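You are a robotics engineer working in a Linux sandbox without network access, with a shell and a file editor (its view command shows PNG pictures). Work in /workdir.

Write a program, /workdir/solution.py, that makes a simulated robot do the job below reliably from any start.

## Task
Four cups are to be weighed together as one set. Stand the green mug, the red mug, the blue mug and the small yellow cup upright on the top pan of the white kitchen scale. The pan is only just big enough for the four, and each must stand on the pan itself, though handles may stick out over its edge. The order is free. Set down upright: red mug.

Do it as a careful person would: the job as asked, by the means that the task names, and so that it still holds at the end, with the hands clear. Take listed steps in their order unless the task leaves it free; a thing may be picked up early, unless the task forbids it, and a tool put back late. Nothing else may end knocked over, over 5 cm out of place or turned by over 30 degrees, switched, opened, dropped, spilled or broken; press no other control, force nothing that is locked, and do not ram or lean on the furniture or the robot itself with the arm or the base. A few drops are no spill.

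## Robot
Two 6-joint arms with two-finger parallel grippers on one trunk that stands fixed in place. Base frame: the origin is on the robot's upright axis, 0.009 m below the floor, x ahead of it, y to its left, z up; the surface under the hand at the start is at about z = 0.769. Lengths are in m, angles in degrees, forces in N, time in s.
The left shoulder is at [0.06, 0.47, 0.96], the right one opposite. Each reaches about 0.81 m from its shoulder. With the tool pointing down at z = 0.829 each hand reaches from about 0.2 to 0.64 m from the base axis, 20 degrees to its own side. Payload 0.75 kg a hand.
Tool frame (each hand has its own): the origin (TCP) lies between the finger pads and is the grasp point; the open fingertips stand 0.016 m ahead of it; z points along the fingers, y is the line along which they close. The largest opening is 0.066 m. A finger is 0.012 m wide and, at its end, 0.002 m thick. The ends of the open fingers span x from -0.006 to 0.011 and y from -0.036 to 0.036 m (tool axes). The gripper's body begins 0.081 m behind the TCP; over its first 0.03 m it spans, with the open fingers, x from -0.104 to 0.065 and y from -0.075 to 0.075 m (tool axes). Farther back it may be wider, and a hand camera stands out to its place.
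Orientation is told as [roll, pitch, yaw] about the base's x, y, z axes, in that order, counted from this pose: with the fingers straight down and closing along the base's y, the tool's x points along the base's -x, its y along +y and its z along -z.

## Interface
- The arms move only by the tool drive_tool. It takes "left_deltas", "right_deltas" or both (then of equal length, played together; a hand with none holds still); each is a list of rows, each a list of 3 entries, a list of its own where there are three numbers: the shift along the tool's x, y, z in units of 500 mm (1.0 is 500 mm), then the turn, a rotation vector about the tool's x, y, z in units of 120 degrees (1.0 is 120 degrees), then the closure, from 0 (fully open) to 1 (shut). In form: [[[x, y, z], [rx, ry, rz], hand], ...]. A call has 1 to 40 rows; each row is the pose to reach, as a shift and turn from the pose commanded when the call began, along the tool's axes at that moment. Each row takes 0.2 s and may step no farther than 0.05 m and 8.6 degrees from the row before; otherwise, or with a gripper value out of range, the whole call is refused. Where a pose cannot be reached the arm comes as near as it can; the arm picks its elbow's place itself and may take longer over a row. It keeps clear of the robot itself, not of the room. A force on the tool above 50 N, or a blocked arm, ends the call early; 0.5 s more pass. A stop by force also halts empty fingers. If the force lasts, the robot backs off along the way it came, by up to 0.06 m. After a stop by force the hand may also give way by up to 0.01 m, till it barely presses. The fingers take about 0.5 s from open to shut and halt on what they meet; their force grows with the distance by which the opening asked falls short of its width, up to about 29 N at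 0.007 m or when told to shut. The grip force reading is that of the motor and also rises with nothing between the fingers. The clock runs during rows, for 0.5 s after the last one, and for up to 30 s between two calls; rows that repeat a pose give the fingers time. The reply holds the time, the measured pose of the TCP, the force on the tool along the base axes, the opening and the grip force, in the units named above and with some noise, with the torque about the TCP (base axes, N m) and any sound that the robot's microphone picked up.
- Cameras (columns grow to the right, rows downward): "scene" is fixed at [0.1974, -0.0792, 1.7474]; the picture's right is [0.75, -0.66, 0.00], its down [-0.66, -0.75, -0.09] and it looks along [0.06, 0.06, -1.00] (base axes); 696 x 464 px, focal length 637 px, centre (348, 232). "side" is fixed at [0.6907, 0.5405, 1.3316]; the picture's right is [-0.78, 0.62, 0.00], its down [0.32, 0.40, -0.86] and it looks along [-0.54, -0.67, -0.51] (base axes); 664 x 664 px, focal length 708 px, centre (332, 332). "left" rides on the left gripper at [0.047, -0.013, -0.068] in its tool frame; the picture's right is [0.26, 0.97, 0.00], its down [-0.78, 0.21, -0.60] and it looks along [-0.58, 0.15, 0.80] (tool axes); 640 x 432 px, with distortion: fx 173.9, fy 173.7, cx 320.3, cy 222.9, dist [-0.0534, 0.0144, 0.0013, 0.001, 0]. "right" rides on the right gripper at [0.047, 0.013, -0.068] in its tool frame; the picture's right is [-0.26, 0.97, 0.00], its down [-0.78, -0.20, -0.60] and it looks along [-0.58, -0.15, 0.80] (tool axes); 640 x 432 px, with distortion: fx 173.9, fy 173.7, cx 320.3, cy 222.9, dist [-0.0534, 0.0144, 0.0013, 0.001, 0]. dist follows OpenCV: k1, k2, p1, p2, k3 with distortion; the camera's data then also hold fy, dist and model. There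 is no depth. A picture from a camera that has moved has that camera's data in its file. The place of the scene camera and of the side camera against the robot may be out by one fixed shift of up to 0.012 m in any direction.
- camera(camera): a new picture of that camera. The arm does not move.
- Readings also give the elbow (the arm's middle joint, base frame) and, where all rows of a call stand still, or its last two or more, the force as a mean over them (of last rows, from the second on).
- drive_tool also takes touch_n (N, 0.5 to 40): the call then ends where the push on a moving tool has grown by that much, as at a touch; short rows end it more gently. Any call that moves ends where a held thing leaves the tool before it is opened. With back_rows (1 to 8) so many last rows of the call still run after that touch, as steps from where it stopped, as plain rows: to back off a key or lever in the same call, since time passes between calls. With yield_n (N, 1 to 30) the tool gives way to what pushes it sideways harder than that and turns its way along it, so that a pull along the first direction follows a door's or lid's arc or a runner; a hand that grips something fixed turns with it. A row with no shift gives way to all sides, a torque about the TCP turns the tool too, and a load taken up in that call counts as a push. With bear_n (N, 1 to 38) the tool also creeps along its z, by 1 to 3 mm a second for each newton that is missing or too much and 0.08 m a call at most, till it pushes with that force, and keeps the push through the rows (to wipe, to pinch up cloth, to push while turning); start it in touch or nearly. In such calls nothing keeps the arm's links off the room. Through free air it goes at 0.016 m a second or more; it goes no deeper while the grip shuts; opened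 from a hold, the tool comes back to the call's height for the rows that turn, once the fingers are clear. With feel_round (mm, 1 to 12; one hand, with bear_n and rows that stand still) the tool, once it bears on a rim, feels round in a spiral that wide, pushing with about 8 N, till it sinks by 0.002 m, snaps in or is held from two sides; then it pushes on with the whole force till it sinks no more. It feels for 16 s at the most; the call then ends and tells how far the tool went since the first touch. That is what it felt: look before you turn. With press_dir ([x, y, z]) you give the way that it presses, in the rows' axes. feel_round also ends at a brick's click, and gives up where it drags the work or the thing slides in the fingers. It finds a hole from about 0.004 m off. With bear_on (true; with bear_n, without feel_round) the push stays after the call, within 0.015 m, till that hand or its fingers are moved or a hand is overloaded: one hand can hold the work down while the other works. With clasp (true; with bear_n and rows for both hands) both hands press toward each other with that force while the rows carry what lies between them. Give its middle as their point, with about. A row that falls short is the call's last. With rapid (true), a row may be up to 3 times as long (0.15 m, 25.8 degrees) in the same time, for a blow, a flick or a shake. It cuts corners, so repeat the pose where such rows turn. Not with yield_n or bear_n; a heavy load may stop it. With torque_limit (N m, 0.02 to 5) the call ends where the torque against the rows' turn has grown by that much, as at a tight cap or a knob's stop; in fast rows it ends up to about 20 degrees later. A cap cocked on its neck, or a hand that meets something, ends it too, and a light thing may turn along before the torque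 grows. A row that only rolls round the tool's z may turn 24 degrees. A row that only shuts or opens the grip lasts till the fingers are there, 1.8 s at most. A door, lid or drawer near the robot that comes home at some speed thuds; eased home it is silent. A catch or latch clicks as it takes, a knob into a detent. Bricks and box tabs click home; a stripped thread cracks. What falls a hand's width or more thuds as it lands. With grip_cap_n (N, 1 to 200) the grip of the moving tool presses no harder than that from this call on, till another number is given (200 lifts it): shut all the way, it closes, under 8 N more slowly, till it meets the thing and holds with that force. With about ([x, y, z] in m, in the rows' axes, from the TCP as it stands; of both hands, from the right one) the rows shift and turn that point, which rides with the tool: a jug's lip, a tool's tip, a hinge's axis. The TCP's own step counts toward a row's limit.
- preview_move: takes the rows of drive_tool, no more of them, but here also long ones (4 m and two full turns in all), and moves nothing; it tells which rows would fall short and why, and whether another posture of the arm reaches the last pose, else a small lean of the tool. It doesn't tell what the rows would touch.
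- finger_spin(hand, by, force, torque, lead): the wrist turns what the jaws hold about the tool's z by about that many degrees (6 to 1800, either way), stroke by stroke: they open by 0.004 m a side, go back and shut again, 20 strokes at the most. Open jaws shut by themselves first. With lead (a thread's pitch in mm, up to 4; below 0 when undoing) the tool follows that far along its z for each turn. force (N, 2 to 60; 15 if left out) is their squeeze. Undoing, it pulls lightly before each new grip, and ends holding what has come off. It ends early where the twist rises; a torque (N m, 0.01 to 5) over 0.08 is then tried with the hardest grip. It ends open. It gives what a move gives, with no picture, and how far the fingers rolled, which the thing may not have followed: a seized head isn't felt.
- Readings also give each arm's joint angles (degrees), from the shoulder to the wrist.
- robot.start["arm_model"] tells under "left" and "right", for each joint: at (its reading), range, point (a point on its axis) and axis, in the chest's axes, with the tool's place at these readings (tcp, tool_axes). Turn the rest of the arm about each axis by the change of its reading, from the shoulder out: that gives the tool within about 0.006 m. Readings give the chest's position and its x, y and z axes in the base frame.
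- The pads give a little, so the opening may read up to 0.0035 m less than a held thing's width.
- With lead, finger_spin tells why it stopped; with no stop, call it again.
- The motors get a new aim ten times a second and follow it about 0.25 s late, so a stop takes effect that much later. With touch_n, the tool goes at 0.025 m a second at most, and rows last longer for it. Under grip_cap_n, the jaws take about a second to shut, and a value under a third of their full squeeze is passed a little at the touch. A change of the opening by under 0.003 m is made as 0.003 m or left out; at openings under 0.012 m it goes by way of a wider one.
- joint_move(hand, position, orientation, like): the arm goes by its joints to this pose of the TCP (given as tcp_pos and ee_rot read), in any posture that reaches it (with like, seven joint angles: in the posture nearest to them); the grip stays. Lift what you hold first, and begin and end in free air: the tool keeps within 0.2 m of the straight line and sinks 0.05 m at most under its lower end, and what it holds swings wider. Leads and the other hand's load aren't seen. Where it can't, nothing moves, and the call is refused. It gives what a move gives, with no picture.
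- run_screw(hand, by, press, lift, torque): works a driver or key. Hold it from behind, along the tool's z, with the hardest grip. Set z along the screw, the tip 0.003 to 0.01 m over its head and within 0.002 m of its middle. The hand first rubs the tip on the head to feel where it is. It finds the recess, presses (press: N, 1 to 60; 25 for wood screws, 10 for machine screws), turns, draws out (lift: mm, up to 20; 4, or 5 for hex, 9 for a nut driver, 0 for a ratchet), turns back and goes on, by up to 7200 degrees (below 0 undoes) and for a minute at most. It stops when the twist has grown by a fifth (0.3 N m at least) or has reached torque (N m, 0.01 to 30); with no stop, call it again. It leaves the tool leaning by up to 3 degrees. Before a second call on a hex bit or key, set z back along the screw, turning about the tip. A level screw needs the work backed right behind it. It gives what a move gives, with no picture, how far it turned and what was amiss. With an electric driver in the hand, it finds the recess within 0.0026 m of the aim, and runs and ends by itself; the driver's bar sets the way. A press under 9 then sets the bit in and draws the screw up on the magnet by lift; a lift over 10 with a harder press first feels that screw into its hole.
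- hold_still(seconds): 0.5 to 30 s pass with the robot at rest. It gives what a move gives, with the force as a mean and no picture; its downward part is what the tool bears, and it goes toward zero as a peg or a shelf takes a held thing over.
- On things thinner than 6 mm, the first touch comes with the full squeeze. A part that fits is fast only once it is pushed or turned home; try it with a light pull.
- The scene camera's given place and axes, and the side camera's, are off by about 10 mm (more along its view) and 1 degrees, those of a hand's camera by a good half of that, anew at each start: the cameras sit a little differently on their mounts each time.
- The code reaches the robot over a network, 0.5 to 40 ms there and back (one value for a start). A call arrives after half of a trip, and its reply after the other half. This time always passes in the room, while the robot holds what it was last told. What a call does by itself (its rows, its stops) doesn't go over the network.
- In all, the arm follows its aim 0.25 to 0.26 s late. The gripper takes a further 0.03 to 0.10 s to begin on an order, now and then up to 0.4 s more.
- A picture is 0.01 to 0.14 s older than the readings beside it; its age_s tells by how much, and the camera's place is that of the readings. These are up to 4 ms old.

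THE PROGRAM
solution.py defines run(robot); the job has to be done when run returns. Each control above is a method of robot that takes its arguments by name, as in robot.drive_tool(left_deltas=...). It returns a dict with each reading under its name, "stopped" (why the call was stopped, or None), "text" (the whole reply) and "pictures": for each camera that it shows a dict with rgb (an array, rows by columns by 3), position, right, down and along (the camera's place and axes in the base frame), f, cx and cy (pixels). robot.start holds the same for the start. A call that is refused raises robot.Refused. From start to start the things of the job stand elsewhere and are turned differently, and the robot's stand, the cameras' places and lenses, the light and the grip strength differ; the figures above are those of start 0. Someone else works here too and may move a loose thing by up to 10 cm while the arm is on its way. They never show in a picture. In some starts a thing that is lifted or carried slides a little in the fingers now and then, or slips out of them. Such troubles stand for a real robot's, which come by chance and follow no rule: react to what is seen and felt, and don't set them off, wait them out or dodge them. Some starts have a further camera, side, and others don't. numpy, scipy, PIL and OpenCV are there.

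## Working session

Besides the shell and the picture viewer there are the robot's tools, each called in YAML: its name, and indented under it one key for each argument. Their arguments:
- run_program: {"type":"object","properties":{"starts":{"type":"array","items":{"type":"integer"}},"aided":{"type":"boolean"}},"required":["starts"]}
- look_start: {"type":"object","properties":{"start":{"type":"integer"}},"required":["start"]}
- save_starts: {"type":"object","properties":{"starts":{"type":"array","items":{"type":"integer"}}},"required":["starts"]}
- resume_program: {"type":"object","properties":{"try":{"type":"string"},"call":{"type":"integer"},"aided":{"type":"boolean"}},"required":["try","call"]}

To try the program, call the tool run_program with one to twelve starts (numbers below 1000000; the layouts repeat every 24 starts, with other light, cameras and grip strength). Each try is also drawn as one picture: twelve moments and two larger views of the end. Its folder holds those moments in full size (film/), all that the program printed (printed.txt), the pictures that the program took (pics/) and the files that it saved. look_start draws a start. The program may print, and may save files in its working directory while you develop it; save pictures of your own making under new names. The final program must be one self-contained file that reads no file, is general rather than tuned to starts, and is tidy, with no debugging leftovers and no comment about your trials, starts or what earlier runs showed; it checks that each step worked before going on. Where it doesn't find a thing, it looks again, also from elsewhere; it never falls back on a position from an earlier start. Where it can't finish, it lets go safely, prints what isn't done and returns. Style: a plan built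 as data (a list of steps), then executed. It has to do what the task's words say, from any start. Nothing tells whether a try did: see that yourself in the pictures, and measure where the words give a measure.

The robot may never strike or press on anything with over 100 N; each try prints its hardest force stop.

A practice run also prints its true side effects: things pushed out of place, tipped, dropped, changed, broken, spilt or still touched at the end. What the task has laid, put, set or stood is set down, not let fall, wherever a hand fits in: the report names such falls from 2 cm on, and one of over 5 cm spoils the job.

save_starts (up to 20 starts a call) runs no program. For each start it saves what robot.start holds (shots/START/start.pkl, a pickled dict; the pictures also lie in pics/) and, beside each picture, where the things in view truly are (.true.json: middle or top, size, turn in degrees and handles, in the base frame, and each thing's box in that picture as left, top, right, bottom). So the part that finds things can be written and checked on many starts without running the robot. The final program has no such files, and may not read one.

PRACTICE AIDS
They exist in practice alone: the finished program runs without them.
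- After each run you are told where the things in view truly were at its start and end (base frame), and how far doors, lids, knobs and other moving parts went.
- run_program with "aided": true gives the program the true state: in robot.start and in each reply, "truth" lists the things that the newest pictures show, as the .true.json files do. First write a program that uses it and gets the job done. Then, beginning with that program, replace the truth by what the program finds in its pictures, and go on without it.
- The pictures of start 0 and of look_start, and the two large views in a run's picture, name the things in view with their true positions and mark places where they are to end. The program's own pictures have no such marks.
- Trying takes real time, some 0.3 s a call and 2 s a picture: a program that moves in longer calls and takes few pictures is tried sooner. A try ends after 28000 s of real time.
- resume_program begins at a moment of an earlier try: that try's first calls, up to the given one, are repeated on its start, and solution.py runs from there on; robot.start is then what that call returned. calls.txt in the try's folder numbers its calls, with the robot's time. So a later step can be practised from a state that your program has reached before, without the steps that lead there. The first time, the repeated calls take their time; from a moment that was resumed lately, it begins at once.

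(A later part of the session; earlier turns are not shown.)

View /workdir/dev/p.png

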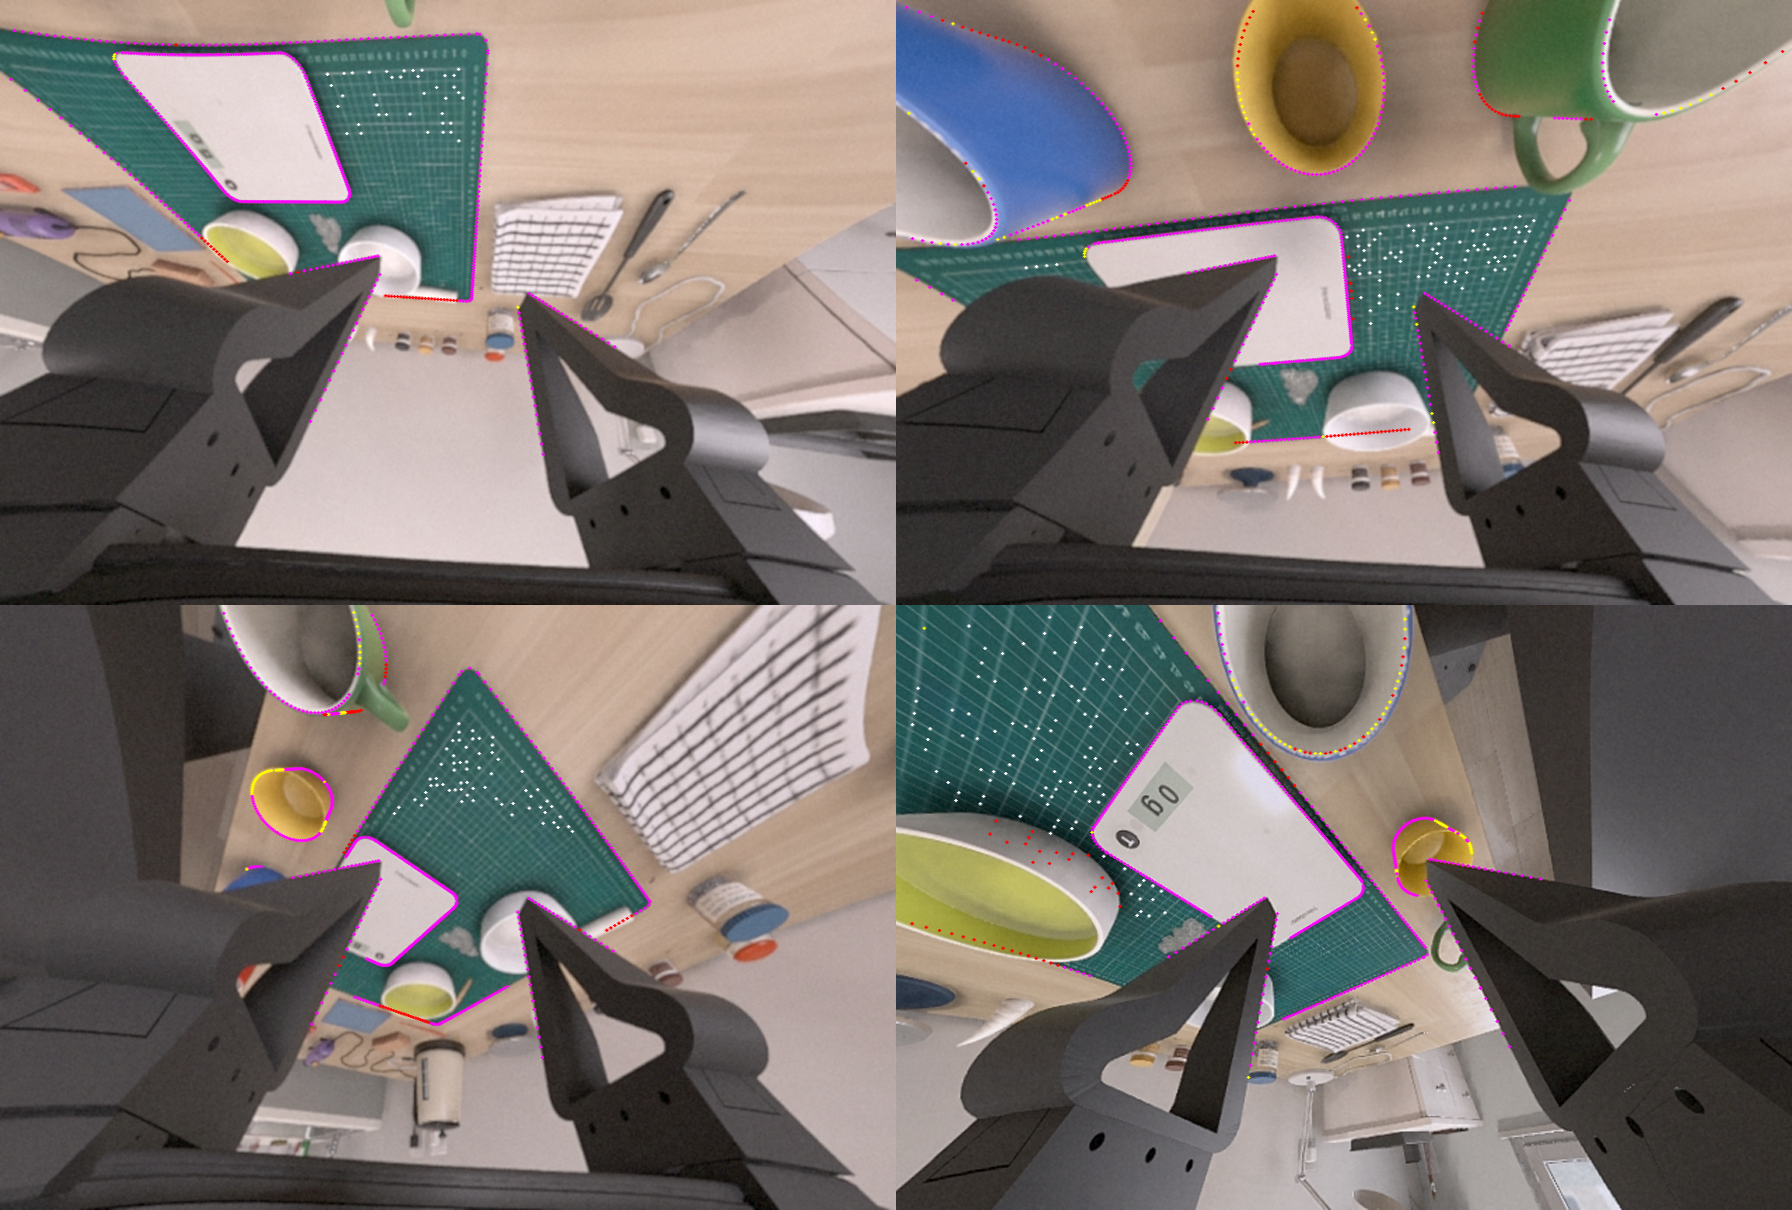

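```bash
cd /workdir; ls; ls src dev runs; wc -l src/* dev/*.py; cat src/10_geom.py src/20_kin.py
```

```text
dev
pics
runs
shots
solution.py
src
start0
dev:
a1.py
a2.py
a3.py
a4.py
a5.py
a6.py
a7.py
a8.py
e1.py
e2.py
e3.py
k0.py
k1.py
ld.py
m0.png
m1.png
mm.py
mont.py
p.png
summ.py
v0.py
viz.py

runs:
003_start0
004_start0
004_start2
005_start14
006_start12
006_start17
006_start4

src:
10_geom.py
20_kin.py
30_shapes.py
40_view.py
50_world.py
  106 src/10_geom.py
   46 src/20_kin.py
  168 src/30_shapes.py
   83 src/40_view.py
  189 src/50_world.py
   15 dev/a1.py
    7 dev/a2.py
    8 dev/a3.py
   15 dev/a4.py
   26 dev/a5.py
   19 dev/a6.py
   24 dev/a7.py
   17 dev/a8.py
   17 dev/e1.py
   29 dev/e2.py
   26 dev/e3.py
   49 dev/k0.py
   16 dev/k1.py
   32 dev/ld.py
    9 dev/mm.py
    9 dev/mont.py
   13 dev/summ.py
   47 dev/v0.py
    8 dev/viz.py
  978 total
import itertools
from dataclasses import dataclass, field

import cv2
import numpy as np

DEG = np.pi / 180
HANDS = ("left", "right")


class Trouble(Exception):
    """A step did not work out; the message says why."""


# ----------------------------------------------------------------------------------------------
# Geometry
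# ----------------------------------------------------------------------------------------------

def rot_x(a):
    c, s = np.cos(a), np.sin(a)
    return np.array([[1, 0, 0], [0, c, -s], [0, s, c]])


def rot_y(a):
    c, s = np.cos(a), np.sin(a)
    return np.array([[c, 0, s], [0, 1, 0], [-s, 0, c]])


def rot_z(a):
    c, s = np.cos(a), np.sin(a)
    return np.array([[c, -s, 0], [s, c, 0], [0, 0, 1]])


def rot_of(vector):
    return cv2.Rodrigues(np.array(vector, float))[0]


def vector_of(rot):
    """Rotation vector of a rotation matrix."""
    skew = np.array([rot[2, 1] - rot[1, 2], rot[0, 2] - rot[2, 0], rot[1, 0] - rot[0, 1]]) / 2
    sine, cosine = np.linalg.norm(skew), (np.trace(rot) - 1) / 2
    if cosine < -0.9:
        return cv2.Rodrigues(np.array(rot, float))[0].ravel()
    return skew * np.arctan2(sine, cosine) / max(sine, 1e-12)


def frame(rot=np.eye(3), at=(0, 0, 0)):
    pose = np.eye(4)
    pose[:3, :3], pose[:3, 3] = rot, at
    return pose


def flat_frame(x, y, z, yaw):
    return frame(rot_z(yaw), (x, y, z))


def nudge(six):
    """Pose made of a shift and a rotation vector."""
    return frame(rot_of(six[3:]), six[:3])


def inverse(pose):
    return frame(pose[:3, :3].T, -pose[:3, :3].T @ pose[:3, 3])


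def apply(pose, points):
    return np.asarray(points) @ pose[:3, :3].T + pose[:3, 3]


def raised(pose, dz):
    return frame(at=(0, 0, dz)) @ pose


def blend(a, b, share):
    turn = vector_of(b[:3, :3] @ a[:3, :3].T)
    return frame(rot_of(share * turn) @ a[:3, :3], a[:3, 3] + share * (b[:3, 3] - a[:3, 3]))


def yaw_of(pose):
    return np.arctan2(pose[1, 0] - pose[0, 1], pose[0, 0] + pose[1, 1])


def tilt_of(pose):
    return np.arccos(np.clip(pose[2, 2], -1, 1))


def wrap(angle):
    return (angle + np.pi) % (2 * np.pi) - np.pi


def unit(v):
    return v / np.maximum(np.linalg.norm(v, axis=-1, keepdims=True), 1e-12)


def spokes(angles):
    """Level unit vectors at these azimuths."""
    return np.stack([np.cos(angles), np.sin(angles), np.zeros_like(angles)], -1)


def around(count):
    return np.arange(count) * 2 * np.pi / count


UP = np.array([0.0, 0.0, 1.0])
FINGERS_DOWN = np.diag([-1.0, 1.0, -1.0])

# ----------------------------------------------------------------------------------------------
# The arms. Joints are counted as [swing, shoulder, elbow, roll, wrist, spin], alike for both.
# ----------------------------------------------------------------------------------------------

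SHOULDER = {"left": np.array([0.06, 0.47, 0.96]), "right": np.array([0.06, -0.47, 0.96])}
UPPER_ARM, UPPER_ARM_BEND = np.hypot(0.3, 0.06), np.arctan2(0.06, 0.3)
FOREARM, HAND_LENGTH = 0.3, 0.2
JOINT_LOW = np.array([-170, -95, 22, -80, 15, -168]) * DEG
JOINT_HIGH = np.array([170, 66, 160, 80, 121, 168]) * DEG
FULL_OPENING = 0.066


def tool_pose(hand, q):
    rot = rot_z(q[0]) @ rot_y(q[1] + UPPER_ARM_BEND)
    at = SHOULDER[hand] + UPPER_ARM * rot[:, 2]
    rot = rot @ rot_y(q[2] - UPPER_ARM_BEND)
    at = at + FOREARM * rot[:, 2]
    rot = rot @ rot_z(q[3]) @ rot_y(q[4]) @ rot_z(q[5])
    return frame(rot, at + HAND_LENGTH * rot[:, 2])


def joints_for(hand, pose):
    """Joint angles for a tool pose or a stack of them. Out of reach, the elbow comes out straight."""
    wrist = pose[..., :3, 3] - HAND_LENGTH * pose[..., :3, 2] - SHOULDER[hand]
    swing = np.arctan2(wrist[..., 1], wrist[..., 0])
    out = np.hypot(wrist[..., 0], wrist[..., 1])
    span = (wrist ** 2).sum(-1) - UPPER_ARM ** 2 - FOREARM ** 2
    bend = np.arccos(np.clip(span / (2 * UPPER_ARM * FOREARM), -1, 1))
    upper = np.arctan2(out, wrist[..., 2]) - np.arctan2(FOREARM * np.sin(bend), UPPER_ARM + FOREARM * np.cos(bend))
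    ahead, aside = spokes(swing), spokes(swing + np.pi / 2)
    sine, cosine = np.sin(upper + bend)[..., None], np.cos(upper + bend)[..., None]
    rot = np.stack([cosine * ahead - sine * UP, aside, sine * ahead + cosine * UP], -2) @ pose[..., :3, :3]
    return np.stack([swing, upper - UPPER_ARM_BEND, bend + UPPER_ARM_BEND,
                     np.arctan2(rot[..., 1, 2], rot[..., 0, 2]), np.arccos(np.clip(rot[..., 2, 2], -1, 1)),
                     np.arctan2(rot[..., 2, 1], -rot[..., 2, 0])], -1)


def joint_room(q):
    """Least distance of any joint from its limits; below zero the pose is out of reach."""
    return np.minimum(q - JOINT_LOW, JOINT_HIGH - q).min(-1)


def read_pose(reply, hand):
    roll, pitch, yaw = np.array(reply[hand + "_ee_rot"]) * DEG
    return frame(rot_z(yaw) @ rot_y(pitch) @ rot_x(roll) @ FINGERS_DOWN, reply[hand + "_tcp_pos"])
```

```bash
cd /workdir; cat src/30_shapes.py src/40_view.py
```

```text
# ----------------------------------------------------------------------------------------------
# The shapes of the things and of the hand, each in its own frame
# ----------------------------------------------------------------------------------------------

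@dataclass(frozen=True)
class CupShape:
    height: float
    top_radius: float
    base_radius: float      # of the outer wall, carried on down to the ground
    foot_rounding: float
    wall: float
    is_mug: bool            # mugs have a handle and are white inside
    grip_depth: float       # of the grasp point under the rim

    def radius_at(self, z):
        return self.base_radius + (self.top_radius - self.base_radius) * z / self.height

    @property
    def taper(self):
        return np.arctan2(self.top_radius - self.base_radius, self.height)


MUG = CupShape(0.095, 0.039, 0.039, 0.006, 0.004, True, 0.010)
SMALL_CUP = CupShape(0.050, 0.036, 0.028, 0.004, 0.0015, False, 0.006)
CUPS = {"green": MUG, "red": MUG, "blue": MUG, "yellow": SMALL_CUP}
GLAZE_EDGE = (0.0375, 0.0948)       # radius and height of the circle where a mug's white meets its colour
HANDLE = np.array([[0.037 + 0.035 * np.sin(a), 0, 0.054 + 0.029 * np.cos(a)] for a in np.linspace(0.15, 3.0, 11)])
HANDLE_RADIUS = 0.0065

TABLE_HEIGHT = 0.761                # nominal; the cameras find the true one
MAT_HALF, MAT_CORNER, MAT_TOP = np.array([0.225, 0.300]), 0.012, 0.003
GRID_HALF, GRID_PITCH = np.array([0.200, 0.275]), 0.010
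PLATE_HALF, PLATE_CORNER, PLATE_TOP, PLATE_THICKNESS = np.array([0.085, 0.110]), 0.018, 0.021, 0.004
PAN_MIDDLE, PAN_HALF = np.array([0.0, 0.018]), np.array([0.073, 0.070])     # the plate less its display end
TARE_BUTTON = np.array([0.055, -0.086])

# A finger along the tool's z: its edges in x, and its thickness outward from the pad.
FINGER_Z = [-0.100, -0.058, -0.046, -0.038, 0.000, 0.016]
FINGER_X_LOW = [-0.028, -0.028, -0.025, -0.022, -0.011, -0.005]
FINGER_X_HIGH = [0.022, 0.023, 0.023, 0.018, 0.009, 0.005]
FINGER_THICK = [0.025, 0.025, 0.023, 0.020, 0.007, 0.002]
# Two straight edges of a finger that its hand's camera sees against the room.
FINGER_EDGES = np.array([[[-0.003, 0.001, 0.012], [-0.024, 0.0065, -0.048]],
                         [[0.006, 0.003, 0.012], [0.016, 0.017, -0.030]]])


@dataclass
class Contour:
    """Points on an edge of a thing, with the edge's direction and the side that is outside."""
    points: np.ndarray
    along: np.ndarray
    outward: np.ndarray
    kind: str               # the colour map that drops from inside to outside


def rounded_rectangle(half, corner, spacing):
    """Points on the outline, and the outward normals there."""
    points, normals = [], []
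    for k, signs in enumerate([(1, 1, 0), (-1, 1, 0), (-1, -1, 0), (1, -1, 0)]):
        middle = np.append(half - corner, 0) * signs
        arc = spokes(k * np.pi / 2 + np.arange(0, np.pi / 2, spacing / corner))
        run = np.arange(0, 2 * (half[k % 2] - corner), spacing)[:, None]
        side = spokes(np.array([(k + 1) * np.pi / 2]))
        points += [middle + corner * arc, middle + corner * side + run * np.cross(UP, side)]
        normals += [arc, side + 0 * run]
    return np.vstack(points), np.vstack(normals)


PLATE_OUTLINE = rounded_rectangle(PLATE_HALF, PLATE_CORNER, 0.003)
MAT_OUTLINE = rounded_rectangle(MAT_HALF, MAT_CORNER, 0.008)


def slab_contour(outline, top, thickness, eye, kind):
    points, normals = outline
    facing = ((eye - points) * normals).sum(1) > 0
    return Contour(points + np.outer(top - thickness * facing, UP), np.cross(UP, normals), normals, kind)


def grid_contour():
    """The lines printed on the mat, one point between each two crossings."""
    points, along = [], []
    for axis in (0, 1):
        lines = [np.arange(-h, h + 1e-6, GRID_PITCH) for h in GRID_HALF]
        lines[axis] = lines[axis][:-1] + GRID_PITCH / 2
        points.append(np.array([(x, y, MAT_TOP) for x in lines[0] for y in lines[1]]))
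        along.append(np.tile(np.eye(3)[axis], (len(points[-1]), 1)))
    return Contour(np.vstack(points), np.vstack(along), np.cross(np.vstack(along), UP), "grid")


GRID = grid_contour()


def cup_contours(name, eye):
    """The outline of a cup as seen from the eye, and a mug's white rim."""
    shape = CUPS[name]
    radial = spokes(around(90))
    tangent = np.cross(UP, radial)
    normal = radial * np.cos(shape.taper) - UP * np.sin(shape.taper)
    facing = ((eye - shape.base_radius * radial) * normal).sum(1) > 0
    rounding = shape.foot_rounding
    core = (shape.radius_at(rounding) - rounding) * radial[facing] + rounding * UP
    out = unit(np.cross(tangent[facing], core - eye))
    out *= np.sign((out * (radial[facing] - UP)).sum(1))[:, None]
    contours = [Contour(core + rounding * out, tangent[facing], out, name)]
    if shape.is_mug:
        contours.append(Contour(GLAZE_EDGE[0] * radial + GLAZE_EDGE[1] * UP, tangent, radial, "white"))
    else:
        far = ~facing
        contours.append(Contour(shape.top_radius * radial[far] + shape.height * UP, tangent[far], radial[far], name))
    grazing = shape.radius_at(eye[2]) / max(np.hypot(*eye[:2]), 1e-9)
    if grazing < 0.97:
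        z = np.arange(shape.foot_rounding + 0.002, shape.height - 0.003, 0.003)[:, None]
        for side in (-1, 1):
            out = spokes(np.arctan2(eye[1], eye[0]) + side * np.arccos(grazing))
            contours.append(Contour(shape.radius_at(z) * out + z * UP, UP + np.tan(shape.taper) * out + 0 * z,
                                    out + 0 * z, name))
    return contours


def finger_contours(opening):
    contours, shares = [], np.linspace(0, 1, 20)[:, None]
    for side, ((start, end), x_out) in itertools.product((-1, 1), zip(FINGER_EDGES, (-1, 1))):
        mirror = np.array([1, side, 1])
        points = (start + shares * (end - start) + [0, opening / 2, 0]) * mirror
        contours.append(Contour(points, unit(end - start) * mirror + 0 * shares,
                                np.array([x_out, x_out, 0]) * mirror + 0 * shares, "dark"))
    return contours


def behind_body(shape, eye, points, margin):
    """Which points a cup's body hides from the eye."""
    ray = points - eye
    climb = np.where(np.abs(ray[:, 2]) < 1e-9, 1e-9, ray[:, 2])
    ends = np.sort([(0 - eye[2]) / climb, (shape.height + margin - eye[2]) / climb], 0)
    first, last = np.maximum(ends[0], 0), np.minimum(ends[1], 1)
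    nearest = np.clip(-(ray[:, :2] @ eye[:2]) / np.maximum((ray[:, :2] ** 2).sum(1), 1e-12), first, last)
    hidden = np.zeros(len(points), bool)
    for share in (first, nearest, last):
        at = eye + share[:, None] * ray
        hidden |= np.hypot(at[:, 0], at[:, 1]) < shape.radius_at(at[:, 2]) + margin
    return hidden & (first < last)


def behind_handle(eye, points, margin, reach=1.0):
    """Which points the handle hides; with reach over 1, also those that have it close behind them."""
    ray, to_bar = points - eye, HANDLE - eye
    shares = np.clip(ray @ to_bar.T / (ray ** 2).sum(1)[:, None], 0, reach)
    gaps = np.linalg.norm(shares[..., None] * ray[:, None] - to_bar, axis=-1)
    return gaps.min(1) < HANDLE_RADIUS + margin


def behind_plate(eye, points, margin):
    share = np.clip((PLATE_TOP - eye[2]) / np.minimum(points[:, 2] - eye[2], -1e-9), 0, 1)
    crossing = eye + share[:, None] * (points - eye)
    return (points[:, 2] < PLATE_TOP - 0.01) & ((np.abs(crossing[:, :2]) < PLATE_HALF + margin).all(1)
                                                | (np.abs(points[:, :2]) < PLATE_HALF).all(1))


def behind_fingers(opening, eye, points, margin):
    ray = points - eye
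    length = np.linalg.norm(ray, axis=1, keepdims=True)
    depth = np.minimum(np.arange(0.02, 0.125, 0.003), length)
    x, y, z = np.moveaxis(eye + (depth / length)[..., None] * ray[:, None], -1, 0)
    out = np.abs(y) - opening / 2
    return ((z < FINGER_Z[-1] + margin) & (out > -margin) & (out < np.interp(z, FINGER_Z, FINGER_THICK) + margin)
            & (x > np.interp(z, FINGER_Z, FINGER_X_LOW) - margin)
            & (x < np.interp(z, FINGER_Z, FINGER_X_HIGH) + margin)).any(1)

# ----------------------------------------------------------------------------------------------
# Pictures
# ----------------------------------------------------------------------------------------------

# Hue of each colour, and how far off it still counts fully, and at all (degrees).
HUES = {"red": (3, 17, 30), "green": (105, 25, 48), "blue": (220, 18, 35), "yellow": (43, 16, 32),
        "mat": (169, 22, 40)}
# The drop of a colour map across an edge that leaves no doubt.
CLEAR_DROP = {"red": 0.25, "green": 0.2, "blue": 0.2, "yellow": 0.18, "mat": 0.25, "white": 0.6, "dark": 0.5}


def camera_pose(picture):
    u, _, v = np.linalg.svd(np.array([picture["right"], picture["down"], picture["along"]]).T)
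    return frame(u @ v, picture["position"])


class View:
    """A picture with its lens, its camera's place as told, and maps of how much each colour shows."""

    def __init__(self, camera, picture, opening=FULL_OPENING):
        self.camera, self.opening = camera, opening
        self.told_pose = camera_pose(picture)
        self.focal = np.array([picture["f"], picture.get("fy", picture["f"])])
        self.centre = np.array([picture["cx"], picture["cy"]]) - 0.5
        self.lens = picture.get("dist", np.zeros(5))
        self.rgb = np.asarray(picture["rgb"], np.float32)
        self.size = np.array(self.rgb.shape[1::-1])
        smooth = cv2.GaussianBlur(self.rgb, (0, 0), 0.7)
        high, low = smooth.max(2), smooth.min(2)
        hue = cv2.cvtColor(smooth / 255, cv2.COLOR_RGB2HSV)[..., 0]
        self.saturation = (high - low) / (high + 10)
        self.maps = {"white": np.log(low + 15), "dark": -np.log(high + 15)}
        for name, (middle, full, none) in HUES.items():
            off = np.abs((hue - middle + 180) % 360 - 180)
            self.maps[name] = self.saturation * np.clip((none - off) / (none - full), 0, 1)

    def pixels(self, points):
        """Where points, given in the camera's frame, fall in the picture."""
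        depth = np.maximum(points[..., 2], 1e-3)
        x, y = np.clip(points[..., 0] / depth, -4, 4), np.clip(points[..., 1] / depth, -4, 4)
        k1, k2, p1, p2, k3 = self.lens
        r2 = x * x + y * y
        bulge = 1 + r2 * (k1 + r2 * (k2 + r2 * k3))
        return np.stack([x * bulge + 2 * p1 * x * y + p2 * (r2 + 2 * x * x),
                         y * bulge + 2 * p2 * x * y + p1 * (r2 + 2 * y * y)], -1) * self.focal + self.centre

    def holds(self, pixels, border=4):
        return ((pixels > border) & (pixels < self.size - 1 - border)).all(-1)

    @staticmethod
    def sample(image, pixels):
        """The image's values at a two-dimensional array of pixels."""
        return cv2.remap(image, pixels.astype(np.float32), None, cv2.INTER_LINEAR, borderMode=cv2.BORDER_REPLICATE)

    def profiles(self, image, pixels, normals, offsets, width):
        """The image across each edge point, averaged over a short stretch of the edge."""
        lines = pixels[:, None] + offsets[:, None] * normals[:, None]
        sideways = (normals[:, ::-1] * (1, -1) * np.reshape(width, (-1, 1)))[:, None]
        return sum(self.sample(image, lines + k * sideways) for k in (-1, -0.5, 0, 0.5, 1)) / 5

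    def find_edges(self, kind, pixels, normals, reach, cell):
        """Along each normal, within its reach, the offset of the best edge of this kind and its quality (0 to 1)."""
        steps = int(2 * reach.max()) + 7
        offsets = np.arange(-steps, steps + 1) / 2
        if kind == "grid":
            colour = self.profiles(self.rgb, pixels, normals, offsets, 0.3 * cell).mean(2)
            mat = self.profiles(self.maps["mat"], pixels, normals, offsets, 0.3 * cell)
            colour = np.log(cv2.GaussianBlur(colour, (5, 1), 1.0) + 15)
            sharp = colour - (np.roll(colour, 5, 1) + np.roll(colour, -5, 1)) / 2
            quality = np.clip(sharp / 0.1, 0, 1) * (np.minimum(np.roll(mat, 5, 1), np.roll(mat, -5, 1)) > 0.15)
        else:
            colour = self.profiles(self.rgb, pixels, normals, offsets, 1.5)
            level = self.profiles(self.maps[kind], pixels, normals, offsets, 1.5)
            sharp = np.linalg.norm(np.roll(colour, 2, 1) - np.roll(colour, -2, 1), axis=2)
            inside = np.maximum(np.roll(level, 4, 1), np.roll(level, 2, 1))
            outside = np.minimum(np.roll(level, -4, 1), np.roll(level, -2, 1))
            quality = np.clip((inside - outside) / CLEAR_DROP[kind], 0, 1) * sharp / (sharp + 12)
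        before, after = np.roll(sharp, 1, 1), np.roll(sharp, -1, 1)
        quality = quality * ((sharp >= before) & (sharp > after) & (np.abs(offsets) <= reach[:, None]))
        at = np.arange(len(pixels)), np.argmax(quality * (1 - 0.3 * (offsets / reach[:, None]) ** 2), 1)
        bend = np.minimum(before[at] - 2 * sharp[at] + after[at], -1e-6)
        return offsets[at[1]] + np.clip((before[at] - after[at]) / bend, -1, 1) / 4, quality[at]
```

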